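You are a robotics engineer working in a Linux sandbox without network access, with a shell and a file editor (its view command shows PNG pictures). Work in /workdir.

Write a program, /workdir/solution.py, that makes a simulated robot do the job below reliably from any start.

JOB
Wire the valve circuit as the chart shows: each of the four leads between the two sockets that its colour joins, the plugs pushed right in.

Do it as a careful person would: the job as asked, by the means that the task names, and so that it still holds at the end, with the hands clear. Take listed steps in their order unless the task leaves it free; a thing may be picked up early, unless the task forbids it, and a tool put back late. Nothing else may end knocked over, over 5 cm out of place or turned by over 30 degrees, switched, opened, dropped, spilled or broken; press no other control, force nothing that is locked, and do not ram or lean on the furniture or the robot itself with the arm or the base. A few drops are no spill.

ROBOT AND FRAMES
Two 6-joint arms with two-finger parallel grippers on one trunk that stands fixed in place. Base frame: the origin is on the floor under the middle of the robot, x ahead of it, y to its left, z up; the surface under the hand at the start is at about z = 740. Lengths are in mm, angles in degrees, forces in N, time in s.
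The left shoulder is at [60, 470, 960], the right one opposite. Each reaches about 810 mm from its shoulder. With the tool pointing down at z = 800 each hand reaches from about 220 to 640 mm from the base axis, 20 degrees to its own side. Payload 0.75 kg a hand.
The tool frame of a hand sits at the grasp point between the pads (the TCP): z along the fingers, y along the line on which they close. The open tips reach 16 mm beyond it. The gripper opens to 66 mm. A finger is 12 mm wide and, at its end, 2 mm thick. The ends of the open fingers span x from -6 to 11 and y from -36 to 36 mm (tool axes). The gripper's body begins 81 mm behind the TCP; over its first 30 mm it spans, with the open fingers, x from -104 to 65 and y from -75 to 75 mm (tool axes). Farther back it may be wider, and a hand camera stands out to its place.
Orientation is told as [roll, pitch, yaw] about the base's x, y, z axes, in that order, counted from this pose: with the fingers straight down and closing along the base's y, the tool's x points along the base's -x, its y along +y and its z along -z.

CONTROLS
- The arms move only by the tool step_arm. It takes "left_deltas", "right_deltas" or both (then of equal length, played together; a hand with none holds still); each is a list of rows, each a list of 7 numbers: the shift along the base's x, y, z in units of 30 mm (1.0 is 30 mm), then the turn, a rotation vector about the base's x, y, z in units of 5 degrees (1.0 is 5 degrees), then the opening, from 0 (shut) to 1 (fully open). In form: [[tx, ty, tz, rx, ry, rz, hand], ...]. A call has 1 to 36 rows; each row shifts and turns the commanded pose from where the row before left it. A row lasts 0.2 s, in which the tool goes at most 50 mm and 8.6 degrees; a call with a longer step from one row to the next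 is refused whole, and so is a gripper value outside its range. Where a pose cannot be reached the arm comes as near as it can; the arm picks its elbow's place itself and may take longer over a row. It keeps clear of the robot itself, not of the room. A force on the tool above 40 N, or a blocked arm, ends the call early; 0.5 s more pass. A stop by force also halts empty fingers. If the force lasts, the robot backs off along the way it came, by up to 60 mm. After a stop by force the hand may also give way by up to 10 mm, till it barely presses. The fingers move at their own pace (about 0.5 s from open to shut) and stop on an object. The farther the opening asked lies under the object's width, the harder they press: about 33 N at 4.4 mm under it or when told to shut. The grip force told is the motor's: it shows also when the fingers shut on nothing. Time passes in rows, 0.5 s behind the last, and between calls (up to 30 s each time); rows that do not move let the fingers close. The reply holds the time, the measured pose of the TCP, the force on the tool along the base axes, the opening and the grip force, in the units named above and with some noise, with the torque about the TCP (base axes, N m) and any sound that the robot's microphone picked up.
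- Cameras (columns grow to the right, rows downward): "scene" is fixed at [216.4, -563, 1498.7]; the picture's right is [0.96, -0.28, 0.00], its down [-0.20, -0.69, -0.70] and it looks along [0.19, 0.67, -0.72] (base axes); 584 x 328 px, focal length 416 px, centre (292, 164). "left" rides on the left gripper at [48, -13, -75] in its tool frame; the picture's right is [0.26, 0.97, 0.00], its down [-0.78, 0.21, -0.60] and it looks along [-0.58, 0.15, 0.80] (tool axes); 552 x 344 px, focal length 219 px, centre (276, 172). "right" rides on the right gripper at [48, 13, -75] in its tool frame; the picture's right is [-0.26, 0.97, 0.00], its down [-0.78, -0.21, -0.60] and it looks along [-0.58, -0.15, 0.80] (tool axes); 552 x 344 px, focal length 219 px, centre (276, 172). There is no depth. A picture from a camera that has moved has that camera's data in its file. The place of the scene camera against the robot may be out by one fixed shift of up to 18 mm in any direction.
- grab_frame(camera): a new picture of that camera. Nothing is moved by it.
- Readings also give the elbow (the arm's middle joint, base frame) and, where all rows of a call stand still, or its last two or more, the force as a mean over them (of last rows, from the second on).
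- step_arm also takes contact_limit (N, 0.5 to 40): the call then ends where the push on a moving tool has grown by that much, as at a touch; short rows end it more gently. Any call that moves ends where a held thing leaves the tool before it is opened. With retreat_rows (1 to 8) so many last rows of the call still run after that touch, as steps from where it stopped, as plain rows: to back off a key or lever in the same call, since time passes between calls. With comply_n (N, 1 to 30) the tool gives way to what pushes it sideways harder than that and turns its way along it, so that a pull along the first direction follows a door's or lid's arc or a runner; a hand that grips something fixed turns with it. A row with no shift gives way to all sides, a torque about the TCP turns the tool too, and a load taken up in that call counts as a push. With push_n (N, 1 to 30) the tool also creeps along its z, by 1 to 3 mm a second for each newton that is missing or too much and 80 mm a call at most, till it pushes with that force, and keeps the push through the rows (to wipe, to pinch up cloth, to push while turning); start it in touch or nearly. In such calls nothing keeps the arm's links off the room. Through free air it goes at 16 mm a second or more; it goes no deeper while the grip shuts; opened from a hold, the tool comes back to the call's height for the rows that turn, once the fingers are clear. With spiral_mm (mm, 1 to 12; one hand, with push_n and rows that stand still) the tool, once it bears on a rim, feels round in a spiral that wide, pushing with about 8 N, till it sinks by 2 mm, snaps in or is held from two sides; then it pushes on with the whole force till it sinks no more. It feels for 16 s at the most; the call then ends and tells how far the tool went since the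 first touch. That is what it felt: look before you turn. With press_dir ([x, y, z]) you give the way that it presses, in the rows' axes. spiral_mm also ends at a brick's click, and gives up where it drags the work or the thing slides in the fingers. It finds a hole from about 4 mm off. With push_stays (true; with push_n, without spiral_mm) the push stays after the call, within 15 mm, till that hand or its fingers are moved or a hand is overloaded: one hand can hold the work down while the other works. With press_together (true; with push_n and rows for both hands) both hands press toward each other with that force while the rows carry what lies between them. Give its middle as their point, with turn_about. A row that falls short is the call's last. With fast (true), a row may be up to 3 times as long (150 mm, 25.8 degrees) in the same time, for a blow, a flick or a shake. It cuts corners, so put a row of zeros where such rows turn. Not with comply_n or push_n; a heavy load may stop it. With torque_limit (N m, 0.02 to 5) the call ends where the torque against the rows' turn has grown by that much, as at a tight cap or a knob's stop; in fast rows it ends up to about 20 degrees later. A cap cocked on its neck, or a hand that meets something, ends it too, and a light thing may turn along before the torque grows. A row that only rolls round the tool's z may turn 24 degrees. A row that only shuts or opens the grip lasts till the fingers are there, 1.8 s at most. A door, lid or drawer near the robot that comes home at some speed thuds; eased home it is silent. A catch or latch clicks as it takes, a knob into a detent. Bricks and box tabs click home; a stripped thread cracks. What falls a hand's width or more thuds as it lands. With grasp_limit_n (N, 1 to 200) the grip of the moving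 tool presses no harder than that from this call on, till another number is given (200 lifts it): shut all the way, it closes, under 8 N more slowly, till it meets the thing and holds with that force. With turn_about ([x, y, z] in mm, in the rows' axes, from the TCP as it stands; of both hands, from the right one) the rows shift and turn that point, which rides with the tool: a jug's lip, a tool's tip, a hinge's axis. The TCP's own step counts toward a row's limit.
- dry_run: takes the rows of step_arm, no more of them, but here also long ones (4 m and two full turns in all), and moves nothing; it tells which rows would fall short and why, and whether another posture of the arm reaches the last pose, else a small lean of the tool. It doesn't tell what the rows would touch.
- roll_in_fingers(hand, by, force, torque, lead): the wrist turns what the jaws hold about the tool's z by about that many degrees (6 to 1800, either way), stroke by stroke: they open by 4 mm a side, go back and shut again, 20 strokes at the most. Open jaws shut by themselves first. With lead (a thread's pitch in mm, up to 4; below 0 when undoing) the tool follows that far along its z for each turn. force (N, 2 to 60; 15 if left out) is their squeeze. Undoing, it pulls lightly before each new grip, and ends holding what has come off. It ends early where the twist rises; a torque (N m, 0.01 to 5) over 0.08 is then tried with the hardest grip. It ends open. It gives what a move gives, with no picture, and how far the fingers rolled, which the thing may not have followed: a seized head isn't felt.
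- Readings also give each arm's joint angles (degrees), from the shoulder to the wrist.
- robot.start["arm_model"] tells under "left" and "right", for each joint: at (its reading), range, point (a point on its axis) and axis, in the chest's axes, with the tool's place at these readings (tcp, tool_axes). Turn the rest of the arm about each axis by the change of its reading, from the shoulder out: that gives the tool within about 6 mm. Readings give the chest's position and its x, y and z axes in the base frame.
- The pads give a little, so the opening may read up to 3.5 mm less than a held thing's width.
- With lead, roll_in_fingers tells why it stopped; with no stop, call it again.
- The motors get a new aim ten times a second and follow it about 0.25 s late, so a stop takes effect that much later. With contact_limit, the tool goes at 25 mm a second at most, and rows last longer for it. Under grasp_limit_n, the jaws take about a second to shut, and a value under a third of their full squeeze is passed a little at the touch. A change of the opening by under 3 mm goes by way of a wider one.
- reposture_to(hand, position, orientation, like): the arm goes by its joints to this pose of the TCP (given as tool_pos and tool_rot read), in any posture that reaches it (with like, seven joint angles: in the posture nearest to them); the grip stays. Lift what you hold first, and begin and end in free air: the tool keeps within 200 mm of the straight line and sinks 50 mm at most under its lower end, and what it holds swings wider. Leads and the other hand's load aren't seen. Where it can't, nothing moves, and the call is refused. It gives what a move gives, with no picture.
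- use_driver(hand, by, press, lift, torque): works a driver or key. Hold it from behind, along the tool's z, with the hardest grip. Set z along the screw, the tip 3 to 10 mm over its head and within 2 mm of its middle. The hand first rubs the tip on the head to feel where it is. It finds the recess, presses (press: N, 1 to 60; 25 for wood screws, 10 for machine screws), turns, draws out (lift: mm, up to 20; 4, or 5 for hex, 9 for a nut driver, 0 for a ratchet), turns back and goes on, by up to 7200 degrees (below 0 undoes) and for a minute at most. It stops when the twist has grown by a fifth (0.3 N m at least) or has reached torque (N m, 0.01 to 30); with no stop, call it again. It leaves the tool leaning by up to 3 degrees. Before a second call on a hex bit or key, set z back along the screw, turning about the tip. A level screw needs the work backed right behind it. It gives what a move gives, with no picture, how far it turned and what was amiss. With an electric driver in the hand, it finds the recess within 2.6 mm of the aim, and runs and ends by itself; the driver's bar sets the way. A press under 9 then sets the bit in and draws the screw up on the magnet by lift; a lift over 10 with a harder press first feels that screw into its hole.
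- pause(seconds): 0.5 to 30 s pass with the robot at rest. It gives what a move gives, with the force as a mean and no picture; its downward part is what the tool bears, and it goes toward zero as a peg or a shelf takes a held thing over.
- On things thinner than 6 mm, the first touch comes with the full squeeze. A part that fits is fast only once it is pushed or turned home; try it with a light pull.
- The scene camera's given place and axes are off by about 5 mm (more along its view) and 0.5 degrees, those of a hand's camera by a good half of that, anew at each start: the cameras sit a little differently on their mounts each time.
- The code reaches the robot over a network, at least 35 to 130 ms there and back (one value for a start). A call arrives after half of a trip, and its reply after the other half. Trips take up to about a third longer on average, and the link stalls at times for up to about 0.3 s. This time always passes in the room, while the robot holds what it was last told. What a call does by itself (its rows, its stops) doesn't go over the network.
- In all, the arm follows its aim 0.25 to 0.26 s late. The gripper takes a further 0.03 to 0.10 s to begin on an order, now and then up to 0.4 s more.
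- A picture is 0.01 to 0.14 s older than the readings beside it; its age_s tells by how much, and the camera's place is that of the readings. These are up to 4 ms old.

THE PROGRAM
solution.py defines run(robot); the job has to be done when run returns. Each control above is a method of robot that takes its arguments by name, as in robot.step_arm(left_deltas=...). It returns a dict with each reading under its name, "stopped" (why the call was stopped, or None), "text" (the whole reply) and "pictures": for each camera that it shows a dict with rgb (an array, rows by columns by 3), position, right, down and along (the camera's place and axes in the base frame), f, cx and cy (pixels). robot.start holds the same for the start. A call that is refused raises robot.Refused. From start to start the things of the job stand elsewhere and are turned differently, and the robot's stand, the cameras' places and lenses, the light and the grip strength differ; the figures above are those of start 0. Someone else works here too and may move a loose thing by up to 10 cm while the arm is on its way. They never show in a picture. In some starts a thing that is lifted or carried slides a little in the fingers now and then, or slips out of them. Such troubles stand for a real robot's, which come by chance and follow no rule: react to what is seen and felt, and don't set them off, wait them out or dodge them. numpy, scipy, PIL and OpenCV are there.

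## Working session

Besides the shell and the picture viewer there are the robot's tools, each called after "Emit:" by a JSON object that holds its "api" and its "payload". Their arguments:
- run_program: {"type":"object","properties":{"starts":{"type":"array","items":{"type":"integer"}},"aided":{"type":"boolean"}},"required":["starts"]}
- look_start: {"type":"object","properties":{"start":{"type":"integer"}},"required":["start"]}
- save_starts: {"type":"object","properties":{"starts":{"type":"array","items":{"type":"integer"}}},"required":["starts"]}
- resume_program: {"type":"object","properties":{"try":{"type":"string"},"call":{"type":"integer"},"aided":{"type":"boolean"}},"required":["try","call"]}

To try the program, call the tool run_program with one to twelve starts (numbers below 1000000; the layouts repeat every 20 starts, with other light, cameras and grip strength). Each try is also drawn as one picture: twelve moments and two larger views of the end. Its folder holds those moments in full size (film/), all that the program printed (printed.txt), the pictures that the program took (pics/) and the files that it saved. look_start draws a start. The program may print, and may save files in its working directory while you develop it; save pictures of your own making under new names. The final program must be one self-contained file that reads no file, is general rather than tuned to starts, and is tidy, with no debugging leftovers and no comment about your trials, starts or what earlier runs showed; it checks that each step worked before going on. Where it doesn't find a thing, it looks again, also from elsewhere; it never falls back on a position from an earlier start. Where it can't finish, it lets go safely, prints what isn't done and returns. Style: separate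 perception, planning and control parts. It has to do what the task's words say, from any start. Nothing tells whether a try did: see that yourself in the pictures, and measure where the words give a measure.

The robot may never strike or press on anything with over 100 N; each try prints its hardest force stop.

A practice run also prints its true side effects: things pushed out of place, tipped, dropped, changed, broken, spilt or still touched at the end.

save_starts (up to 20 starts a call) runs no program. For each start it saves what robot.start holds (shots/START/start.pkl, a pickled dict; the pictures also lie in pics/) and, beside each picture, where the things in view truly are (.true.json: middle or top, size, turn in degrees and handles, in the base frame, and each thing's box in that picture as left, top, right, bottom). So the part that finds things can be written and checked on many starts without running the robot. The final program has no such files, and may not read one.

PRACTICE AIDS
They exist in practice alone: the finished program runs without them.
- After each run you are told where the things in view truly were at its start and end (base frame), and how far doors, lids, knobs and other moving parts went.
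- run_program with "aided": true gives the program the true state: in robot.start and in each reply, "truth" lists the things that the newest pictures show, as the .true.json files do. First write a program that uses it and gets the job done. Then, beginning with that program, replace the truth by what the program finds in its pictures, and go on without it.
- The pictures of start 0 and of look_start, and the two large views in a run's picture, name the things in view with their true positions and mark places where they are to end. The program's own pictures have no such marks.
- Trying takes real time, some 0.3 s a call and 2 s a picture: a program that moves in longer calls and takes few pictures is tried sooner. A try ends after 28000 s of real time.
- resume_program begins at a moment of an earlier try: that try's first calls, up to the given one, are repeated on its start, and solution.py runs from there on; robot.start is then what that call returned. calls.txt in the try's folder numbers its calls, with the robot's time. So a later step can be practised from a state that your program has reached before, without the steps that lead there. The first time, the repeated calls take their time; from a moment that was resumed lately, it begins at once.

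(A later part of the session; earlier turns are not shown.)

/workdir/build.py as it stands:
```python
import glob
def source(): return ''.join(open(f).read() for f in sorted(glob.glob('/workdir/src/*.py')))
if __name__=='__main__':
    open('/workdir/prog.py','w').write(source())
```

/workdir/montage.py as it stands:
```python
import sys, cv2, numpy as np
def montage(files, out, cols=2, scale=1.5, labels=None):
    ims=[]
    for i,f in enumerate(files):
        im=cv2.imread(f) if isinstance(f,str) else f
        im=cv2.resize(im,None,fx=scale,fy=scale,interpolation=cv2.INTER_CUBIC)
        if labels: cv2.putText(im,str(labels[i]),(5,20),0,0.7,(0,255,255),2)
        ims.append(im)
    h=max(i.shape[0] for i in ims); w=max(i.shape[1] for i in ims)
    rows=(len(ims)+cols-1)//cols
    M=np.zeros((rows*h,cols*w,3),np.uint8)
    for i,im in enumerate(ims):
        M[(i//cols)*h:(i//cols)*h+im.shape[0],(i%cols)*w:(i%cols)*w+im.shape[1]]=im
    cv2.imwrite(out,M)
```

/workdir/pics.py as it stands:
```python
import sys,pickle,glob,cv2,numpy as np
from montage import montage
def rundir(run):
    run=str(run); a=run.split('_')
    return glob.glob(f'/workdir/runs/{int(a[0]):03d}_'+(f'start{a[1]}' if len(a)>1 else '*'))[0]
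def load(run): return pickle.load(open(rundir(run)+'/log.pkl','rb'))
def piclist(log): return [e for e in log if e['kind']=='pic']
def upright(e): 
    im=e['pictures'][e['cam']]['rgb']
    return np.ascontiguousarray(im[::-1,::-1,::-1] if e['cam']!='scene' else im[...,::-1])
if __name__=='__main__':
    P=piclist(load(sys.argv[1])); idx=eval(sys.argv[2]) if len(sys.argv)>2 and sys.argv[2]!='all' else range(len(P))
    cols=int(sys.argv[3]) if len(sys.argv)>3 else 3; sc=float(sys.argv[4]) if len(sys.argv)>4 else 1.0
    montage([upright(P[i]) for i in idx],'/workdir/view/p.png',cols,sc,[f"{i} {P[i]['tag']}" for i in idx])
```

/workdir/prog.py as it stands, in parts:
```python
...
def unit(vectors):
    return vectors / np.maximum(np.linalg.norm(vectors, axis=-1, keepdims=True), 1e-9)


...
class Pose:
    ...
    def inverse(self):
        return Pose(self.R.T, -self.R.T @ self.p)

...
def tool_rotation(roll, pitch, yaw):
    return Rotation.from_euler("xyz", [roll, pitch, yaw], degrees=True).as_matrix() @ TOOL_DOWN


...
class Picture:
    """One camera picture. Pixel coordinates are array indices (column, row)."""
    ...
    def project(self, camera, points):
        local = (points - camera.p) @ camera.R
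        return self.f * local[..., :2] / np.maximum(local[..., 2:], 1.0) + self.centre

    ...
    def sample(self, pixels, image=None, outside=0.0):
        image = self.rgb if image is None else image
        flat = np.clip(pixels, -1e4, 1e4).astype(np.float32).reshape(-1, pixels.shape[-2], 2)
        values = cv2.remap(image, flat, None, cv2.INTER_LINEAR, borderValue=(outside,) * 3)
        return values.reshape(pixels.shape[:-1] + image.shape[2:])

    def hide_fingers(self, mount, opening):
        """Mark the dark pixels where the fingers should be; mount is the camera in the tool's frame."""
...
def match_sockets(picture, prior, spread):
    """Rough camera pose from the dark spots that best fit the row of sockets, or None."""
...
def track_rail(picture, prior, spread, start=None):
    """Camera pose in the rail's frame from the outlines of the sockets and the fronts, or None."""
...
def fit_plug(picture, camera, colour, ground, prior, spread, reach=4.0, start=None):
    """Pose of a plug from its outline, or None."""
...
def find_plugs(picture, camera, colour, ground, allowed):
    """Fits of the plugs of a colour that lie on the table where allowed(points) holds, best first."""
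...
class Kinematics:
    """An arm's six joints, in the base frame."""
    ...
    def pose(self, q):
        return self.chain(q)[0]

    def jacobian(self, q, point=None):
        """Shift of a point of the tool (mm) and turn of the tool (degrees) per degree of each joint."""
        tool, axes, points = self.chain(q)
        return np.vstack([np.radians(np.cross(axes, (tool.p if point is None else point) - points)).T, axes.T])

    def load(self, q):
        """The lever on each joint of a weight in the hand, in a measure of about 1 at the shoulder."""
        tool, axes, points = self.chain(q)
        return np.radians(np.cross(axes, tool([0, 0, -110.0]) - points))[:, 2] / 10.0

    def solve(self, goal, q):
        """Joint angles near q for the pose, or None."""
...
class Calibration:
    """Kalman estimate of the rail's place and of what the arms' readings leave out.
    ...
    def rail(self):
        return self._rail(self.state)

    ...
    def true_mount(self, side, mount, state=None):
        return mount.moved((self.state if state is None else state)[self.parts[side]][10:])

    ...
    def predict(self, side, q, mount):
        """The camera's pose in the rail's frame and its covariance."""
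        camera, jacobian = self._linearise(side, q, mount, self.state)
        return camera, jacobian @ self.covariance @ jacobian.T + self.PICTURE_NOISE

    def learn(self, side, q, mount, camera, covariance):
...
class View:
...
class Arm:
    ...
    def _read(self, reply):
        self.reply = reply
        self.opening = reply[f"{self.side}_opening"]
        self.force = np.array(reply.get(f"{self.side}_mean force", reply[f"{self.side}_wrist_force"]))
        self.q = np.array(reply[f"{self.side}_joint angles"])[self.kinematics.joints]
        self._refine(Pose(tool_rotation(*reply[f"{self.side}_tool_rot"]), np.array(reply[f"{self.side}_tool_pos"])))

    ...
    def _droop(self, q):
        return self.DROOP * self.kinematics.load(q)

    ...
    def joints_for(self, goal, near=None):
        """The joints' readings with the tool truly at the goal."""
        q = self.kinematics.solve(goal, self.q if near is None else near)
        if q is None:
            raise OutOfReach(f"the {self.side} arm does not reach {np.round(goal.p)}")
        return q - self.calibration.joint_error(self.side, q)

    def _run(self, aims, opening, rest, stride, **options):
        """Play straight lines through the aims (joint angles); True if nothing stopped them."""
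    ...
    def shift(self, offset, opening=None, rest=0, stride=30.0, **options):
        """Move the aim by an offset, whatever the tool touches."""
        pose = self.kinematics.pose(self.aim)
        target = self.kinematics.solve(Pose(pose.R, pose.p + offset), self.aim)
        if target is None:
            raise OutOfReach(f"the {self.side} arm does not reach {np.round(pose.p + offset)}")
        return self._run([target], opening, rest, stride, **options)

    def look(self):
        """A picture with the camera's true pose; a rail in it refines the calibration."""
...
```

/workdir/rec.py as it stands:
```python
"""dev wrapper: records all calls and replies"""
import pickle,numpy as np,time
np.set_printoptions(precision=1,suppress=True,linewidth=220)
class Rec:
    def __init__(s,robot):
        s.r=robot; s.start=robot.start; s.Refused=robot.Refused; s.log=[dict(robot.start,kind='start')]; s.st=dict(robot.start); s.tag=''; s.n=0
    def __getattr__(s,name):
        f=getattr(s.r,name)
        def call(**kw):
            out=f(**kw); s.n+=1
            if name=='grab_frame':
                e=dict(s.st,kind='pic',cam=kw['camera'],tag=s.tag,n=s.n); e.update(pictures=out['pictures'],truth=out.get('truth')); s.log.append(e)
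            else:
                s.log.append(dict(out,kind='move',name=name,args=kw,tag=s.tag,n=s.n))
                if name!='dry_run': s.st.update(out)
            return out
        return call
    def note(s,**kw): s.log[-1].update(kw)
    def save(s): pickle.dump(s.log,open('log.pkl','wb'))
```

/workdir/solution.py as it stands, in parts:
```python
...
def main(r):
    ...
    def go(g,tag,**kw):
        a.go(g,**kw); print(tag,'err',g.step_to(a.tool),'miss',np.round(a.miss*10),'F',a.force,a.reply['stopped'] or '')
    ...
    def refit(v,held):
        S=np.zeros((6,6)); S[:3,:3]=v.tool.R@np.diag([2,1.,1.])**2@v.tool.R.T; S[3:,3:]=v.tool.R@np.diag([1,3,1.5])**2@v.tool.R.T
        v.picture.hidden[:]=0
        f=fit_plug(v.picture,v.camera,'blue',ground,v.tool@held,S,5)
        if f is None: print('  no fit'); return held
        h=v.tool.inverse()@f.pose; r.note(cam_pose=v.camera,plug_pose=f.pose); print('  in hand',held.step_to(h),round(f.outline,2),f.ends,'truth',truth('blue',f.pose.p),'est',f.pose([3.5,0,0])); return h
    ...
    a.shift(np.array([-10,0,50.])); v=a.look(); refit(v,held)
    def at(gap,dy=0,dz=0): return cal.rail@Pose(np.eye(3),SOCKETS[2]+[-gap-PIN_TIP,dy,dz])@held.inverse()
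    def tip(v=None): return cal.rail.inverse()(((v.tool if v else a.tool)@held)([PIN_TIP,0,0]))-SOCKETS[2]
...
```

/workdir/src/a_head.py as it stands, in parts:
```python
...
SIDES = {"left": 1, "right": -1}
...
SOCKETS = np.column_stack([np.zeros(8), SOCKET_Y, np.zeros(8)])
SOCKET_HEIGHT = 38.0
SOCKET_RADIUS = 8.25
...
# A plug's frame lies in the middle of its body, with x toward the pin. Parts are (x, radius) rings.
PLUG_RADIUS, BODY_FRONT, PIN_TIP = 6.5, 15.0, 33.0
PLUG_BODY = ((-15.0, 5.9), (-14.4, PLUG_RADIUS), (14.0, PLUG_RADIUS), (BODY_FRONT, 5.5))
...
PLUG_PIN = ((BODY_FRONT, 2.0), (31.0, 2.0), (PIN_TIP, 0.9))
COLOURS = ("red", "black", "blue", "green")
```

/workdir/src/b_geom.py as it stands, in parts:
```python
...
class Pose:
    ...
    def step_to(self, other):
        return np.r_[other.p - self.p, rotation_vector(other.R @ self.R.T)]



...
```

View /workdir/view/z.png

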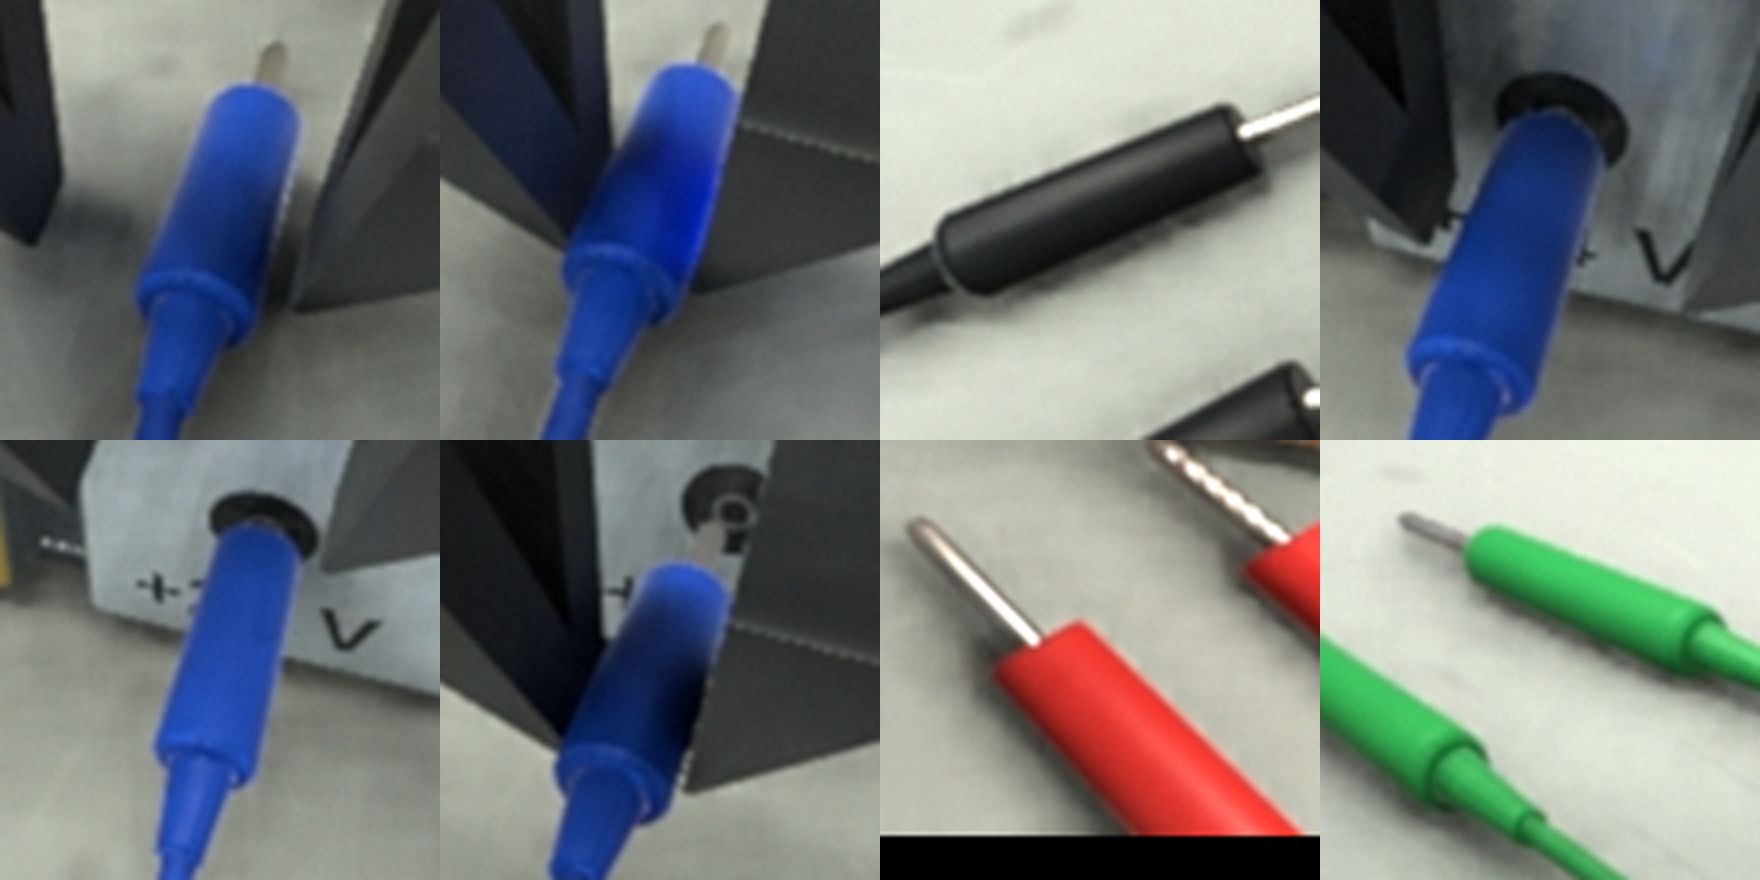

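```bash
cd /workdir && sed -i 's/^SOCKET_HEIGHT = 38.0/SOCKET_HEIGHT = 40.0/' src/a_head.py && python3 build.py && cat > replay.py <<'E'
from pics import *
import prog
from prog import *
np.set_printoptions(precision=1,suppress=True,linewidth=220)
def calibrated(run,order=None):
    """views of all hand pictures of a run with the final calibration"""
    L=load(run); P=piclist(L); chest=Pose(np.transpose(L[0]['chest axes']),np.array(L[0]['chest position']))
    K={k:Kinematics(L[0]['arm_model'][k],chest) for k in SIDES}; cal=Calibration(K); D={}
    idx=[i for i in (order or [])]+[i for i in range(len(P)) if i not in (order or []) and P[i]['cam']!='scene']
    for i in idx:
        e=P[i]; k=e['cam']; pic=Picture(e['pictures'][k])
        mount=K[k].pose(K[k].solve(Pose(tool_rotation(*L[0][k+'_tool_rot']),np.array(L[0][k+'_tool_pos'])),K[k].zero)).inverse()@Picture(L[0]['pictures'][k]).read_pose
        q=K[k].solve(pic.read_pose@mount.inverse(),np.array(e[k+'_joint angles'])[K[k].joints])
        if q is None: continue
        pic.hide_fingers(cal.true_mount(k,mount),e[k+'_opening'])
        prior,spread=cal.predict(k,q,mount); wide=np.sqrt(np.diag(spread))[:3].max()>3
        m=match_sockets(pic,prior,spread) if wide else prior
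        fit=track_rail(pic,prior,spread,m) if m else None
        if fit: cal.learn(k,q,mount,fit.measured,fit.covariance)
        D[i]=(pic,q,mount,k)
    V={}
    for i,(pic,q,mount,k) in sorted(D.items()):
        prior,spread=cal.predict(k,q,mount); fit=track_rail(pic,prior,spread); cam=cal.rail@(fit.camera if fit else prior)
        V[i]=View(pic,cam,cam@cal.true_mount(k,mount).inverse(),fit)
    return L,P,cal,V
E
cat > t_shape.py <<'E'
from replay import *
ims=[]
for run,sel in (('7_0',[1,17,3,19,6,22]),('7_9',[1,17,3,19,6,22])):
    L,P,cal,V=calibrated(run,sel); print(cal.rail.p)
    truth=[t for t in L[0]['truth'] if 'plug' in t['name']]; F={}
    for i,v in V.items():
        ground=np.median(v.picture.rgb[:60].reshape(-1,3),0)
        for c in COLOURS:
            for f in find_plugs(v.picture,v.camera,c,ground,lambda p:(p[:,0]>220)&(p[:,0]<cal.rail.p[0]-10)&(np.abs(p[:,1]-cal.rail.p[1])<380)):
                d=np.linalg.norm(f.pose.p-v.camera.p)
                if f.likeness>.7 and f.outline>.7 and d<190: F.setdefault((c,int(np.argmin([np.linalg.norm(t['centre']-f.pose.p) for t in truth]))),[]).append((d,i,f))
    for key,l in F.items():
        if len(l)<2: continue
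        # triangulate centre
        A=np.zeros((3,3));b=np.zeros(3)
        for d,i,f in l:
            u=unit(f.pose.p-V[i].camera.p); M=np.eye(3)-np.outer(u,u); A+=M; b+=M@f.pose.p
        c=np.linalg.solve(A,b); print(key,len(l),c,truth[key[1]]['centre'],'blur',np.array([f.debug[2]*10 for d,i,f in l]))
        for d,i,f in sorted(l,key=lambda t:t[0])[:2]:
            v=V[i]; ax=f.pose.R[:,0]; pc=f.pose.p+(746.5-f.pose.p[2])/(f.pose.p-v.camera.p)[2]*(f.pose.p-v.camera.p); ac=unit(np.cross(ax,pc-v.camera.p))
            el=np.degrees(np.arccos(abs(unit(pc-v.camera.p)@ax)))
            if el<55: continue
            x,y=np.meshgrid(np.arange(-40,40,.125),np.arange(-10,10,.125))
            im=v.picture.sample(v.picture.project(v.camera,pc+x[...,None]*ax+y[...,None]*ac)).astype(np.uint8)[...,::-1].copy(); im=cv2.convertScaleAbs(im,alpha=1.3)
            for xx in (-26,-15,15,33): im[::3,int((xx+40)*8)]=(0,255,255)
            for yy in (-6.5,6.5,-2,2): im[int((yy+10)*8),::4]=(0,255,255)
            cv2.putText(im,f'{el:.0f} {d:.0f}',(3,14),0,.5,(255,0,255)); ims.append(im)
montage(ims[:14],'view/z.png',2,1.0)
E
python3 t_shape.py
```

```text
[524.2   4.5 779.8]
('blue', 6) 2 [460.9  84.7 746.1] [464.0, 82.0, 746.0] blur [-6.9 -5.1]
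('black', 3) 2 [376.4 144.6 745.9] [380.0, 142.0, 746.0] blur [-5.9 11.4]
[519.7 -95.1 780. ]
```

View /workdir/view/z.png

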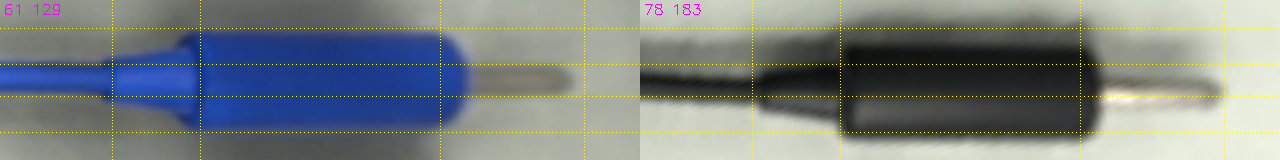

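```bash
cd /workdir && cat > t_shape2.py <<'E'
from replay import *
from scipy.optimize import least_squares
prog.PLUG_RADIUS=6.0
prog.PLUG_BODY=((-15.0,5.4),(-14.4,6.0),(14.4,6.0),(15.0,5.4)); prog.PLUG_SLEEVE=((-26.0,2.7),(-15.0,4.0))
rows=[]; ims=[]
for run,sel in (('7_0',[1,17,3,19,6,22]),('7_9',[1,17,3,19,6,22]),('7_2',[1,17,3,19,6,22]),('8',[]),('4',[])):
    L,P,cal,V=calibrated(run,sel); print(run,cal.rail.p); out=[]
    for i,v in V.items():
        if P[i][P[i]['cam']+'_opening']<20 or (run=='8' and i>6): continue
        ground=np.median(v.picture.rgb[:60].reshape(-1,3),0)
        for c in COLOURS[::2]+('green',):
            for f in find_plugs(v.picture,v.camera,c,ground,lambda p:(p[:,0]>220)&(p[:,0]<cal.rail.p[0]-10)&(np.abs(p[:,1]-cal.rail.p[1])<380)):
                d=np.linalg.norm(f.pose.p-v.camera.p)
                if f.likeness>.6 and f.outline>.6 and d<200:
                    out.append([d,f.pose.p[2],f.debug[2]])
                    edges,miss,blur=f.debug
                    # closest approach of each edge ray to the axis
                    rays=unit(np.column_stack([(edges-v.picture.centre)/v.picture.f,np.ones(len(edges))])@v.camera.R.T)@f.pose.R; o=f.pose.inverse()(v.camera.p)
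                    t=-(rays[:,1:]@o[1:])/(rays[:,1:]**2).sum(1); pt=o+rays*t[:,None]
                    rows+=list(np.column_stack([pt[:,0],np.linalg.norm(pt[:,1:],axis=1),np.full(len(t),d)]))
                    ax=f.pose.R[:,0]; pc=f.pose.p; ac=unit(np.cross(ax,pc-v.camera.p)); el=np.degrees(np.arccos(abs(unit(pc-v.camera.p)@ax)))
                    if el>62:
                        x,y=np.meshgrid(np.arange(-40,40,.125),np.arange(-10,10,.125))
                        im=v.picture.sample(v.picture.project(v.camera,pc+x[...,None]*ax+y[...,None]*ac)).astype(np.uint8)[...,::-1].copy(); im=cv2.convertScaleAbs(im,alpha=1.2)
                        for xx in (-26,-15,15,33): im[::3,int((xx+40)*8)]=(0,0,0)
                        for yy in (-6,6,-2,2): im[int((yy+10)*8),::4]=(0,0,0)
                        cv2.putText(im,f'{el:.0f} {d:.0f}',(3,14),0,.5,(255,0,255)); ims.append((d,im))
    out=np.array(out); print(len(out),out.mean(0)*[1,1,10],out.std(0)*[1,1,10])
rows=np.array(rows)
for x in range(-26,14,2):
    m=(rows[:,0]>x)&(rows[:,0]<x+2)
    print(x,[np.round(np.median(rows[m&k,1]),2) for k in (rows[:,2]<140,rows[:,2]>140)],m.sum())
montage([i for d,i in sorted(ims,key=lambda t:t[0])[:10]],'view/z.png',2,1.0)
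E
python3 t_shape2.py
```

```text
7_0 [524.2   4.5 779.8]
11 [151.7 746.1  -0.1] [23.4  0.2  2.2]
7_9 [519.7 -95.1 780. ]
10 [162.2 746.3   2.7] [25.7  0.1  1. ]
7_2 [527.5  53.5 779.9]
14 [157.8 746.3   2.8] [28.7  0.1  1.3]
8 [512.9  -5.4 780. ]
4 [128.9 746.1   0.4] [9.9 0.1 1.4]
4 [539.4  17.1 780. ]
4 [121.8 746.4   1.3] [4.4 0.5 1.2]
-26 [np.float64(2.89), np.float64(2.91)] 23
-24 [np.float64(3.06), np.float64(3.05)] 166
-22 [np.float64(3.33), np.float64(3.29)] 154
-20 [np.float64(3.66), np.float64(3.62)] 139
-18 [np.float64(4.68), np.float64(5.66)] 122
-16 [np.float64(6.22), np.float64(6.23)] 145
-14 [np.float64(6.17), np.float64(6.2)] 139
-12 [np.float64(6.21), np.float64(6.2)] 141
-10 [np.float64(6.17), np.float64(6.19)] 144
-8 [np.float64(6.13), np.float64(6.15)] 136
-6 [np.float64(6.1), np.float64(6.18)] 145
-4 [np.float64(6.08), np.float64(6.14)] 147
-2 [np.float64(6.1), np.float64(6.14)] 152
0 [np.float64(6.06), np.float64(6.11)] 147
2 [np.float64(6.06), np.float64(6.1)] 157
4 [np.float64(6.05), np.float64(6.08)] 141
6 [np.float64(6.07), np.float64(6.1)] 147
8 [np.float64(6.07), np.float64(6.13)] 159
10 [np.float64(6.09), np.float64(6.12)] 147
12 [np.float64(6.1), np.float64(6.15)] 159
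```

View /workdir/view/z.png

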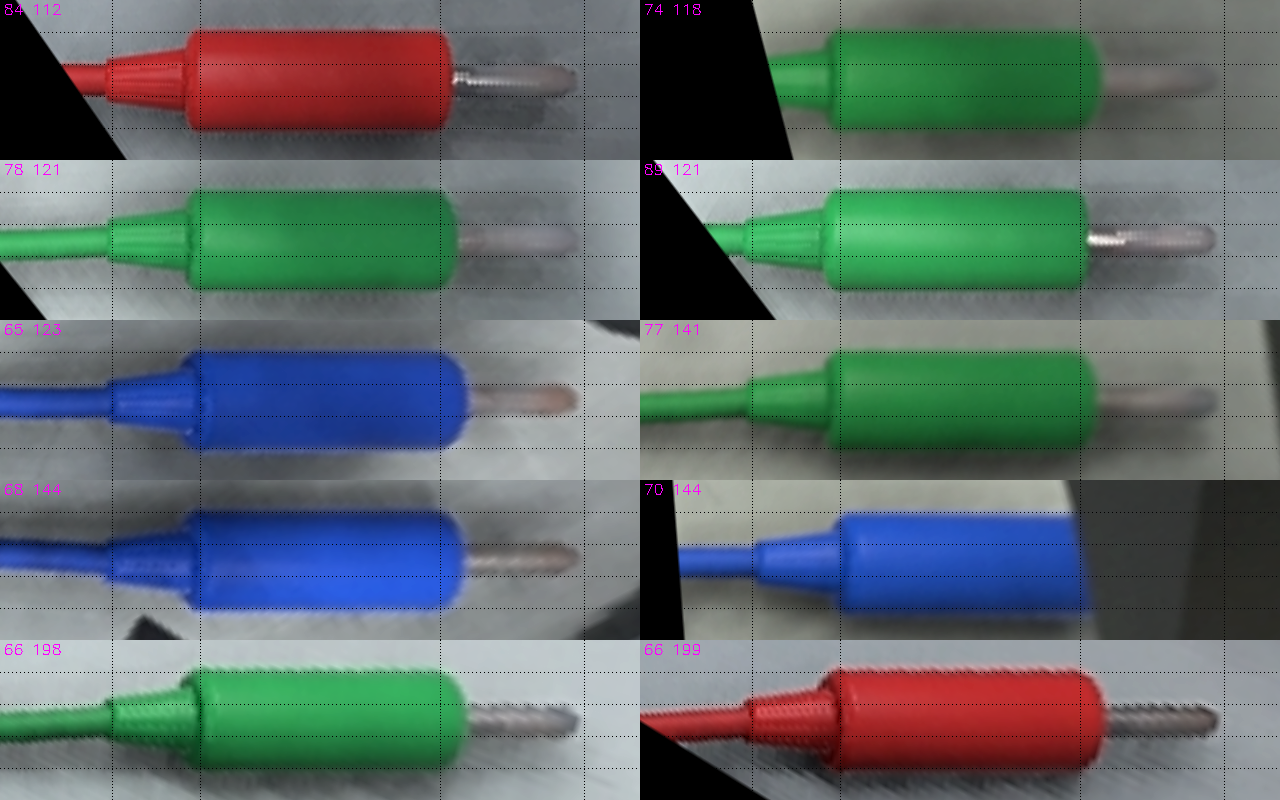

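```bash
cd /workdir && python3 - <<'E'
p='src/a_head.py'; s=open(p).read()
a=s.index('PLUG_RADIUS, BODY_FRONT'); b=s.index('COLOURS =')
s=s[:a]+'''PLUG_RADIUS, BODY_END, PIN_TIP = 6.0, 16.0, 32.0
PLUG_BODY = ((-BODY_END, 5.2), (-15.2, 6.1), (15.0, PLUG_RADIUS), (BODY_END, 5.0))
PLUG_SLEEVE = ((-26.2, 2.6), (-BODY_END, 4.0))
PLUG_PIN = ((BODY_END, 2.0), (30.5, 2.0), (PIN_TIP, 0.8))
'''+s[b:]
open(p,'w').write(s)
E
python3 build.py; cat > t_k.py <<'E'
from replay import *
L,P,cal,V=calibrated('8'); K=cal.kinematics['left']
np.set_printoptions(precision=2)
M=[e for e in L if e['kind']=='move' and 'left_deltas' in e['args']]
steps=[e for e in M if abs(e['args']['left_deltas'][0][0]-.1)<.005]
prev=None; aim=None
for e in steps:
    tool=Pose(tool_rotation(*e['left_tool_rot']),np.array(e['left_tool_pos'])); q=K.solve(tool,np.array(e['left_joint angles'])[K.joints])
    aim=Pose(tool.R,tool.p+[6,-3,12]) if aim is None else Pose(aim.R,aim.p+30*np.array(e['args']['left_deltas'][0][:3]))
    qa=K.solve(aim,q); J=K.jacobian(q); w=np.r_[e['left_mean force'],np.radians(e['left_torque'])*1000]; tau=J.T@w/np.radians(1)/1000
    if prev is None: prev=(qa-q,tau)
    print(qa-q-prev[0],-(tau-prev[1]))
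ground=np.median(V[0].picture.rgb[:60].reshape(-1,3),0)
for i in (15,16,17):
    v=V[i]; v.picture.hidden[:]=0; prior=cal.rail@Pose(np.eye(3),SOCKETS[2]-[17,0,0])
    f=fit_plug(v.picture,v.camera,'blue',ground,prior,np.diag([3,2,.5,1,3,3])**2,6)
    print(i,v.rail and v.rail.edges,f and (prior.step_to(f.pose),f.outline,f.ends,f.debug[2],np.sqrt(np.diag(f.covariance))))
E
python3 t_k.py
```

```text
[0. 0. 0. 0. 0. 0.] [-0. -0. -0. -0. -0. -0.]
[-0.03 -0.17  0.3   0.05 -0.21 -0.02] [ 0.04  0.1   0.06  0.05 -0.01 -0.01]
[-0.08 -0.01  0.    0.07 -0.08 -0.11] [-0.02 -0.01 -0.    0.01 -0.02  0.01]
[-0.17 -0.37  0.44 -0.19 -0.4   0.17] [ 0.04 -0.39 -0.55 -0.06 -0.34 -0.03]
[-0.13 -0.31  0.16 -0.2  -0.32  0.16] [-0.32 -0.51 -0.52 -0.15 -0.29 -0.01]
[-0.22 -0.11 -0.24 -0.25 -0.19  0.08] [-0.59 -0.34 -0.94 -0.21 -0.67 -0.02]
[-0.21 -0.32  0.2  -0.2  -0.52  0.  ] [-0.39 -0.11 -0.99 -0.19 -0.85 -0.03]
[-0.28 -0.15 -0.07 -0.29 -0.64 -0.02] [-0.47  0.09 -1.31 -0.16 -1.24 -0.07]
[-0.42 -0.11 -0.08 -0.4  -1.04 -0.09] [-0.67  0.04 -1.73 -0.3  -1.59 -0.15]
[-0.55 -0.13 -0.12 -0.52 -1.32 -0.07] [-0.92  0.09 -2.31 -0.44 -2.12 -0.17]
[-0.68  0.12 -0.76 -0.57 -1.15 -0.14] [-1.06  0.24 -2.76 -0.48 -2.58 -0.19]
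[-0.81  0.14 -0.83 -0.69 -1.6  -0.1 ] [-1.27  0.46 -3.47 -0.62 -3.34 -0.24]
[-0.98  0.33 -1.25 -0.75 -1.75 -0.28] [-1.63  0.65 -4.06 -0.81 -4.   -0.29]
[-1.14  0.31 -1.31 -0.94 -2.24 -0.25] [-1.74  1.14 -4.59 -0.88 -4.79 -0.31]
15 69 (array([-4.14, -0.89, -0.41, -0.03,  2.39,  2.55]), np.float64(0.3445378151260504), 3, np.float64(-0.5328786804807898), array([0.4 , 0.12, 0.47, 0.99, 1.59, 0.33]))
16 79 (array([-2.64, -0.03, -0.01, -0.03,  0.65,  1.44]), np.float64(0.45864661654135336), 4, np.float64(-0.09929316029823707), array([0.37, 0.12, 0.47, 1.  , 2.29, 0.57]))
17 158 (array([-2.78, -0.26, -0.05,  0.07,  1.17,  1.02]), np.float64(0.8230088495575221), 4, np.float64(-0.16536915818086462), array([0.33, 0.06, 0.48, 1.  , 2.25, 0.26]))
```

```bash
cd /workdir && python3 - <<'E'
s=open('solution.py').read()
a=s.index("    def at(gap")
s=s[:a]+'''    held=refit(v,held)
    def at(gap,dy=0,dz=0): return cal.rail@Pose(np.eye(3),SOCKETS[2]+[-gap-PIN_TIP,dy,dz])@held.inverse()
    def tip(v=None): return cal.rail.inverse()(((v.tool if v else a.tool)@held)([PIN_TIP,0,0]))-SOCKETS[2]
    X=cal.rail.R[:,0]; KJ=np.array([1.6,2.4,3.0,.9,2.1,1.0])
    def rep(tag): print(tag,'tip',tip(),'F',a.force,a.reply['left_torque'],'t',a.reply['time_s'],a.reply['stopped'] or '',[l for l in a.reply['text'].split('\\n') if l.split(':')[0] not in r.start and not l.startswith('left_mean') and not l.startswith('right_mean') and 'truth' not in l])
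    def see():
        nonlocal held
        v=a.look(); h=refit(v,held); print('  seen tip',cal.rail.inverse()((v.tool@h)([PIN_TIP,0,0]))-SOCKETS[2],v.rail and v.rail.edges); return h
    def line_up(dy,dz):
        nonlocal held
        go(at(20),'front',onward=X); held=see()
        for i in range(2): go(at(4,dy,dz),'near',onward=X); see()
    def press(F):
        goal=a.tool; goal=Pose(goal.R,goal.p+X*(16-tip()[0])*(F>0)); q=a.joints_for(goal); J=a.kinematics.jacobian(q,a.kinematics.pose(q)(held([25,0,0])))
        way=np.sign(np.linalg.solve(J,np.r_[X,0,0,0]))*np.sign(F)
        a._run([q+a._droop(q)+a.SLACK*way+(J[:3].T@(F*X))/np.radians(1)/1000/KJ],None,2,4.); rep(f'press {F}')
    def pull():
        for F in (-4,-8,-12,-16,-20):
            press(F)
            if tip()[0]<10: break
        a.shift(-X*25,stride=8)
    line_up(0,0); a.shift(X*14,stride=5,rest=2); rep('in')
    for F in (4,8,14,20,26): press(F); see()
    pull()
    for dy,dz in ((0,0),(4,0),(0,-5),(-4,4)):
        line_up(dy,dz)
        a._read(r.step_arm(left_deltas=[[0]*7]*4,push_n=22,spiral_mm=6,press_dir=list(X))); a.aim=a.q+a._droop(a.q); rep(f'spiral {dy} {dz}'); see()
        if tip()[0]>8: pull()
        else: a.shift(-X*25,stride=8)
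'''
s=s.replace("np.diag([2,1.,1.])","np.diag([2,3.,1.])")
open('solution.py','w').write(s)
E
```

```text
(no output)
```

Emit:
{"api": "run_program", "payload": {"starts": [0], "aided": true}}

```text
start 0: the program ran to its end; ended at 149 s after 86 calls; force stops 3, the hardest at 43 N; side effects: w blue lead a is still touched; picture: runs/009_start0/film.png
truly, at the start (base frame, mm): red lead middle [374.0, -108.0, 744.0]; red plug middle [471.0, -23.0, 746.0], turned -56.0 degrees; red plug middle [495.0, -64.0, 746.0], turned -57.0 degrees; black lead middle [271.0, 211.0, 743.0]; black plug middle [398.0, 186.0, 746.0], turned -112.0 degrees; black plug middle [380.0, 142.0, 746.0], turned -112.0 degrees; green lead middle [300.0, -195.0, 743.0]; green plug middle [425.0, -170.0, 747.0], turned -95.0 degrees; green plug middle [428.0, -223.0, 746.0], turned -90.0 degrees; blue lead middle [347.0, 27.0, 743.0]; blue plug middle [464.0, 82.0, 746.0], turned -76.0 degrees; blue plug middle [476.0, 36.0, 746.0], turned -76.0 degrees; end cap middle [330.0, 427.0, 764.0], turned -20.0 degrees; small piston middle [447.0, 429.0, 755.0], turned -90.0 degrees; end cap middle [330.0, 485.0, 764.0], turned -55.0 degrees; cap stand middle [330.0, 485.0, 752.0], turned -90.0 degrees
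truly, at the end (base frame, mm): red lead middle [374.0, -108.0, 744.0]; red plug middle [471.0, -23.0, 746.0], turned -56.0 degrees; red plug middle [495.0, -64.0, 746.0], turned -57.0 degrees; black lead middle [271.0, 211.0, 743.0]; black plug middle [398.0, 186.0, 746.0], turned -112.0 degrees; black plug middle [380.0, 142.0, 746.0], turned -112.0 degrees; green lead middle [300.0, -195.0, 743.0]; green plug middle [425.0, -170.0, 747.0], turned -95.0 degrees; blue lead middle [353.0, 65.0, 770.0]; blue plug middle [452.0, 63.0, 772.0], turned -85.0 degrees; blue plug middle [483.0, 28.0, 747.0], turned -98.0 degrees; wiring chart middle [734.0, 11.0, 893.0], turned -85.0 degrees; end cap middle [330.0, 427.0, 764.0], turned -20.0 degrees; small parts tray middle [470.0, 475.0, 744.0], turned -90.0 degrees; end cap middle [330.0, 485.0, 764.0], turned -55.0 degrees; cap stand middle [330.0, 485.0, 752.0], turned -90.0 degrees
e commanded pose is now the measured one ["left joints allow a turn about the tool's z of: [220.0, -120.0]", 'the left tool went since the first touch: [0.0, -2.0, 1.5]', 'stops so far: 2, the hardest at 43 N', 'stopped in row 4 (left hand): the force on the tool passed its limit at 40 N (the readings are from after the stop); the commanded pose is now the measured one']
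  no fit
  seen tip [22.4 -7.8 -8.6] 89
press -4 tip [ 13.  -12.  -15.2] F [ 7.6 -7.  -2.2] [0.05, -0.01, 0.06] t 118.0  ["left joints allow a turn about the tool's z of: [220.0, -120.0]", 'stops so far: 2, the hardest at 43 N']
press -8 tip [ -6.1 -21.2 -25.4] F [ 6.9 -6.6 -2.5] [0.05, 0.02, -0.01] t 120.3  ["left joints allow a turn about the tool's z of: [220.0, -120.0]", 'stops so far: 2, the hardest at 43 N']
front err [ 1.3  2.4 -2.  -0.2  0.1  0.3] miss [-3. -0.  5.  2. -6.  0.] F [-3.3  3.8 -0.4] 
  in hand [-0.9  0.1  0.1  0.   0.1 -0.2] 0.11 2 truth ([462.0, 88.0, 784.0], -83.0, 46) est [464.2  80.7 778. ]
  seen tip [-17.2   2.5  -2. ] 44
near err [-0.6 -0.3 -0.5  0.2  0.1 -0.2] miss [ 1.  1. -2.  0.  2. -2.] F [-6.3  6.   1.3] 
  in hand [-0.   0.1  0.  -0.   0.  -0.2] 0.11 2 truth ([476.0, 82.0, 789.0], -84.0, 46) est [477.7  74.4 783.5]
  seen tip [-4.1 -4.4  3.5] 61
near err [ 0.5 -1.2  1.2 -0.  -0.2  0. ] miss [ 1.  1. -4. -2.  2.  1.] F [-6.7  6.7  1.4] 
  in hand [-0.1  0.1 -0.  -0.   0.1 -0.2] 0.12 2 truth ([477.0, 81.0, 791.0], -84.0, 46) est [479.6  74.7 785.1]
  seen tip [-3.  -4.8  5.2] 63
spiral -4 4 tip [ 24.6 -10.4   0.4] F [-15.5   1.7   2.3] [0.1, 0.0, 0.11] t 143.8 stopped in row 4 (left hand): the force on the tool passed its limit at 40 N (the readings are from after the stop); the commanded pose is now the measured one ["left joints allow a turn about the tool's z of: [220.0, -120.0]", 'the left tool went since the first touch: [1.2, 0.5, 0.2]', 'stops so far: 3, the hardest at 43 N', 'stopped in row 4 (left hand): the force on the tool passed its limit at 40 N (the readings are from after the stop); the commanded pose is now the measured one']
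  no fit
  seen tip [ 24.4 -10.2   0. ] 124
press -4 tip [ 16.1 -14.5  -4.6] F [ 1. -1. -1.] [0.02, -0.05, -0.02] t 145.7  ["left joints allow a turn about the tool's z of: [220.0, -120.0]", 'stops so far: 3, the hardest at 43 N']
press -8 tip [ -3.7 -24.7 -14.9] F [ 5.4 -5.2 -2.4] [-0.01, -0.06, -0.1] t 147.9  ["left joints allow a turn about the tool's z of: [220.0, -120.0]", 'stops so far: 3, the hardest at 43 N']
```

```bash
cd /workdir && cut -c1-330 runs/009_start0/printed.txt | head -100
```

```text
s1 err [ 1.8  2.  -4.3  0.3  0.5  0.3] miss [-5.  4.  1.  3. -4. -2.] F [-0.3 -0.8  2.9] 
s2 err [ 0.1 -1.5  3.1  0.1 -0.3 -0.2] miss [ 1. -2. -3. -0.  2. -4.] F [-2.3  4.6  1.1] 
s3 err [ -6.6   5.8 -15.1   1.4   0.8   0.1] miss [ 4. -3. 12. -6. -6. 11.] F [ 2.  -4.3 -4.5] 
[455.3  81.  746. ] ([464.0, 82.0, 746.0], -76.0, 90)
hover err [ 0.5 -3.2 -0.5 -0.1 -0.1  0.2] miss [ 2.  5. -9. -0.  3.  3.] F [ 0.9 -0.7  1.5] 
  plug [454.7  81.8 746.1] 0.6764705882352942 13 cam-vs-model [-0.1  0.2  0.2  0.   0.   0.1] in tool [ 9.6  3.4 50.1]
hover err [ 0.8 -2.   1.  -0.   0.1 -0.1] miss [ 0.  3. -8.  2.  5. -3.] F [ 0.6 -1.1  1.8] 
  plug [454.8  82.8 746.1] 0.6132075471698113 12 cam-vs-model [-0.2  0.1  0.1  0.   0.   0.1] in tool [ 4.2  2.1 32.1]
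hover err [-1.   2.4 -1.6 -0.  -0.1  0.1] miss [-1. -3. 10. -2. -7.  3.] F [ 0.7 -1.   2.3] 
  plug [455.2  83.3 745.9] 0.4339622641509434 13 cam-vs-model [-0.1  0.2  0.2  0.  -0.   0.1] in tool [ 2.8 -2.3 29.7]
touch [-1.3  2.1  1.6 -0.3 -0.1 -0.4] [-0.1 -0.4  3. ] stopped in row 4 (left hand): the force on the tool changed by as much as was asked; the commanded pose now lies on the row's line, as far along as the tool got
  plug [455.7  83.6 745.7] in tool [-2.  -2.2 14. ]
shut 11.7 [-1.   1.8  1.7 -0.4 -0.2 -0.4] [ 1.6 -1.6  0.3]
held [-1.9  0.  14. ] [-0.5 15.1 -0.3]
  in hand [0.1 3.8 0.  0.  0.7 0.1] 0.28 17 truth ([462.0, 87.0, 747.0], -76.0, 90) est [457.7  89.6 745.5]
  no fit
  no fit
front err [-0.5  1.3 -1.2  0.1  0.  -0.2] miss [-1. -1.  4. -0. -3. -2.] F [-3.2  2.6  1.1] 
  in hand [ 0.9  3.1 -0.5  0.3 -0.9  1.6] 0.5 20 truth ([473.0, 93.0, 780.0], -91.0, 90) est [468.6  94.7 778.9]
  seen tip [-21.6   3.3  -0.7] 33
near err [-2.3  1.   0.3  0.4  0.   0.3] miss [ 2. -3.  5. -4.  2.  6.] F [-6.   5.6  1.2] 
  in hand [ 0.3 -0.3 -0.2  0.  -0.1 -0.3] 0.47 20 truth ([489.0, 90.0, 781.0], -89.0, 89) est [483.7  90.9 780.2]
  seen tip [-6.5  1.1  0.3] 44
near err [ 0.1 -2.3  0.1 -0.4  0.2 -0.3] miss [-0.  2. -4.  6. -0. -6.] F [-5.   4.   2.2] 
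  in hand [ 0.2 -0.5 -0.2  0.  -0.2  0. ] 0.43 16 truth ([491.0, 86.0, 781.0], -90.0, 89) est [486.   87.2 780.1]
  seen tip [-4.2 -3.   0.2] 52
in tip [ 1.2 -6.4 -5.8] F [-13.8   8.8   2.5] [-0.11, 0.04, 0.07] t 24.9  ["left joints allow a turn about the tool's z of: [220.0, -120.0]"]
press 4 tip [  1.3 -13.7 -11.9] F [-23.1  12.3   4.2] [-0.02, -0.04, 0.12] t 27.0  ["left joints allow a turn about the tool's z of: [220.0, -120.0]"]
  in hand [-0.1  0.1  0.4 -0.4 -0.1 -3.2] 0.44 14 truth ([496.0, 75.0, 770.0], -90.0, 86) est [491.4  77.  768.9]
  seen tip [  1.2 -11.8 -12.4] 41
press 8 tip [  1.6 -19.7 -15.8] F [-28.8  14.7   4.1] [0.0, 0.03, 0.21] t 28.7  ["left joints allow a turn about the tool's z of: [220.0, -120.0]"]
  in hand [-0.8  0.4  0.3 -0.3 -1.  -3. ] 0.38 12 truth ([496.0, 69.0, 767.0], -89.0, 85) est [492.2  70.7 765. ]
  seen tip [  2.5 -18.8 -16.7] 35
press 14 tip [  3.6 -22.9 -21.2] F [-34.3  17.3   2.9] [-0.02, 0.1, 0.24] t 30.8  ["left joints allow a turn about the tool's z of: [220.0, -120.0]"]
  in hand [ 1.2 -0.6 -0.1 -0.3 -2.6 -2.6] 0.23 9 truth ([496.0, 67.0, 763.0], -90.0, 90) est [491.7  67.4 761.6]
  seen tip [  2.1 -21.5 -19.9] 49
press 20 tip [ 13.7 -25.3 -16.1] F [-34.9  16.1   3.7] [-0.13, 0.24, 0.22] t 32.9  ["left joints allow a turn about the tool's z of: [220.0, -120.0]"]
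  in hand [ 2.7 -0.6  0.3 -0.  -1.2 -0.4] 0.11 0 truth ([497.0, 64.0, 769.0], -90.0, 79) est [499.1  62.9 765.9]
  seen tip [ 10.7 -25.2 -16.2] 78
press 26 tip [ 22.9 -25.2  -6.6] F [-27.1   1.4  -0.2] [0.09, 0.03, 0.41] t 35.2  ["left joints allow a turn about the tool's z of: [220.0, -120.0]"]
  in hand [ 2.9  0.2  0.2 -0.  -0.8 -0.2] 0.08 1 truth ([502.0, 63.0, 781.0], -86.0, 50) est [505.2  59.8 774.4]
  seen tip [ 19.6 -24.5  -7.3] 104
press -4 tip [ 15.7 -32.5  -1.9] F [-8.8  9.4  1. ] [-0.02, -0.07, -0.02] t 41.3  ["left joints allow a turn about the tool's z of: [220.0, -120.0]"]
press -8 tip [ -2.8 -47.2  -6.3] F [ 0.2  0.8 -0.2] [-0.01, -0.06, -0.08] t 43.5  ["left joints allow a turn about the tool's z of: [220.0, -120.0]"]
front err [ 3.7  2.4 -2.4  0.4  0.   0.4] miss [-4.  6. -7. -2.  4.  1.] F [-6.5  6.6  1.2] 
  no fit
  seen tip [-16.    2.6  -2.6] 40
near err [-1.4 -2.3  0.7 -0.1  0.   0. ] miss [ 3.  1. -3.  1.  2.  2.] F [-6.2  5.7  1.2] 
  no fit
  seen tip [-4.8 -2.6  0.6] 54
near err [-0.6  0.2 -1.7 -0.1  0.1 -0.5] miss [-1. -0.  3.  2. -4. -6.] F [-5.2  4.2  0.9] 
  no fit
  seen tip [-4.3 -0.4 -1.9] 53
spiral 0 0 tip [ 22.6 -11.9  -9.8] F [-12.1   6.4   2.2] [0.05, 0.01, 0.07] t 56.3 stopped in row 4 (left hand): the force on the tool passed its limit at 43 N (the readings are from after the stop); the commanded pose is now the measured one ["left joints allow a turn about the tool's z of: [220.0, -120.0]", 'the left tool went
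  in hand [2.1 0.6 0.1 0.1 0.3 0.4] 0.09 2 truth ([502.0, 77.0, 777.0], -85.0, 45) est [506.5  73.2 771.1]
  seen tip [ 20.6 -11.1 -10.7] 81
press -4 tip [ 13.6 -15.4 -14.5] F [ 8.9 -8.7 -3.8] [0.04, 0.01, -0.03] t 58.2  ["left joints allow a turn about the tool's z of: [220.0, -120.0]", 'stops so far: 1, the hardest at 43 N']
press -8 tip [ -6.1 -25.6 -22. ] F [ 6.2 -5.8 -2.6] [-0.07, -0.01, -0.02] t 60.4  ["left joints allow a turn about the tool's z of: [220.0, -120.0]", 'stops so far: 1, the hardest at 43 N']
front err [ 3.   1.7  1.9  0.2 -0.3 -0.4] miss [-3. -1. -1. -2.  1. -6.] F [-4.9  5.5  1.5] 
  in hand [1.9 0.8 0.1 0.  0.1 0.1] 0.11 2 truth ([462.0, 89.0, 787.0], -84.0, 48) est [468.   86.7 781.1]
  seen tip [-18.5   2.    1.2] 41
near err [-1.2 -0.8 -0.6 -0.1  0.2  0.1] miss [ 1.  1. -0.  2.  1.  1.] F [-6.2  6.   1.3] 
  in hand [ 0.3 -0.   0.   0.   0.4  0. ] 0.11 2 truth ([476.0, 89.0, 785.0], -83.0, 48) est [481.   87.1 779.3]
  seen tip [-5.3  3.2 -0.9] 53
near err [-0.4  0.  -0.5  0.1 -0.2 -0.2] miss [ 1. -0.  2. -3. -2.  1.] F [-6.2  6.6  0.9] 
  in hand [ 0.3 -0.1  0.   0.   0.6  0.1] 0.11 2 truth ([477.0, 90.0, 785.0], -84.0, 48) est [481.7  87.6 779.3]
  seen tip [-4.4  3.7 -0.8] 50
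spiral 4 0 tip [21.9  2.9 -3.1] F [-14.7   1.4   2.2] [-0.16, -0.61, 0.39] t 85.4  ["left joints allow a turn about the tool's z of: [220.0, -120.0]", 'the left tool went since the first touch: [0.3, 4.7, 3.6]', 'stops so far: 1, the hardest at 43 N']
  in hand [-0.5 -0.1 -0.1  0.1  1.5  0.7] 0.12 2 truth ([503.0, 91.0, 785.0], -87.0, 42) est [507.5  86.8 778.5]
  seen tip [22.   2.6 -4. ] 99
press -4 tip [22.   2.9 -3. ] F [-3.9 -9.4 -0.2] [0.2, -0.27, 0.35] t 87.3  ["left joints allow a turn about the tool's z of: [220.0, -120.0]", 'stops so far: 1, the hardest at 43 N']
press -8 tip [22.1  2.6 -2.8] F [  0.7 -10.7  -0.4] [0.18, -0.12, 0.16] t 89.1  ["left joints allow a turn about the tool's z of: [220.0, -120.0]", 'stops so far: 1, the hardest at 43 N']
press -12 tip [22.   2.9 -2.8] F [ 3.4 -9.2 -0.8] [0.04, -0.16, 0.07] t 90.8  ["left joints allow a turn about the tool's z of: [220.0, -120.0]", 'stops so far: 1, the hardest at 43 N']
press -16 tip [ 20.5   9.9 -10.9] F [ 7.6 -8.7 -2.3] [0.06, -0.02, 0.02] t 92.6  ["left joints allow a turn about the tool's z of: [220.0, -120.0]", 'stops so far: 1, the hardest at 43 N']
press -20 tip [ 12.3  16.2 -23. ] F [ 7.2 -7.  -2.7] [0.02, -0.01, -0.03] t 94.6  ["left joints allow a turn about the tool's z of: [220.0, -120.0]", 'stops so far: 1, the hardest at 43 N']
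front err [43.4 35.3  8.2 -0.6 -2.6  3.6] miss [-53.  -5.  -2. -16. -17.  -7.] F [-6.6  4.8  1.9] 
  no fit
  seen tip [23.1 38.2  9.8] 87
near err [ 0.3  0.2  0.8  0.2 -0.1 -0.3] miss [ 0. -0. -1. -2.  2. -2.] F [-3.1  3.5  1. ] 
  in hand [-0.8 -0.  -0.1  0.   0.8  0.2] 0.12 2 truth ([478.0, 86.0, 781.0], -84.0, 46) est [481.5  81.7 776.2]
  seen tip [-2.7  0.1 -4.1] 53
near err [ 0.5 -1.  -0.2 -0.1  0.1  0.2] miss [ 0.  3. -5.  1.  3.  1.] F [-6.4  6.2  1.4] 
  in hand [-0.6 -0.1 -0.1  0.1  1.1  0.4] 0.12 2 truth ([478.0, 85.0, 780.0], -83.0, 46) est [481.6  80.1 775. ]
  seen tip [-2.4 -1.3 -5.5] 44
spiral 0 -5 tip [22.5 -8.  -8.5] F [-14.9   4.    1.5] [0.02, 0.03, 0.02] t 116.1 stopped in row 4 (left hand): the force on the tool passed its limit at 40 N (the readings are from after the stop); the commanded pose is now the measured one ["left joints allow a turn about the tool's z of: [220.0, -120.0]", 'the left tool went 
  no fit
  seen tip [22.4 -7.8 -8.6] 89
press -4 tip [ 13.  -12.  -15.2] F [ 7.6 -7.  -2.2] [0.05, -0.01, 0.06] t 118.0  ["left joints allow a turn about the tool's z of: [220.0, -120.0]", 'stops so far: 2, the hardest at 43 N']
press -8 tip [ -6.1 -21.2 -25.4] F [ 6.9 -6.6 -2.5] [0.05, 0.02, -0.01] t 120.3  ["left joints allow a turn about the tool's z of: [220.0, -120.0]", 'stops so far: 2, the hardest at 43 N']
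front err [ 1.3  2.4 -2.  -0.2  0.1  0.3] miss [-3. -0.  5.  2. -6.  0.] F [-3.3  3.8 -0.4] 
  in hand [-0.9  0.1  0.1  0.   0.1 -0.2] 0.11 2 truth ([462.0, 88.0, 784.0], -83.0, 46) est [464.2  80.7 778. ]
  seen tip [-17.2   2.5  -2. ] 44
near err [-0.6 -0.3 -0.5  0.2  0.1 -0.2] miss [ 1.  1. -2.  0.  2. -2.] F [-6.3  6.   1.3] 
  in hand [-0.   0.1  0.  -0.   0.  -0.2] 0.11 2 truth ([476.0, 82.0, 789.0], -84.0, 46) est [477.7  74.4 783.5]
  seen tip [-4.1 -4.4  3.5] 61
near err [ 0.5 -1.2  1.2 -0.  -0.2  0. ] miss [ 1.  1. -4. -2.  2.  1.] F [-6.7  6.7  1.4] 
  in hand [-0.1  0.1 -0.  -0.   0.1 -0.2] 0.12 2 truth ([477.0, 81.0, 791.0], -84.0, 46) est [479.6  74.7 785.1]
  seen tip [-3.  -4.8  5.2] 63
spiral -4 4 tip [ 24.6 -10.4   0.4] F [-15.5   1.7   2.3] [0.1, 0.0, 0.11] t 143.8 stopped in row 4 (left hand): the force on the tool passed its limit at 40 N (the readings are from after the stop); the commanded pose is now the measured one ["left joints allow a turn about the tool's z of: [220.0, -120.0]", 'the left tool went
  no fit
```

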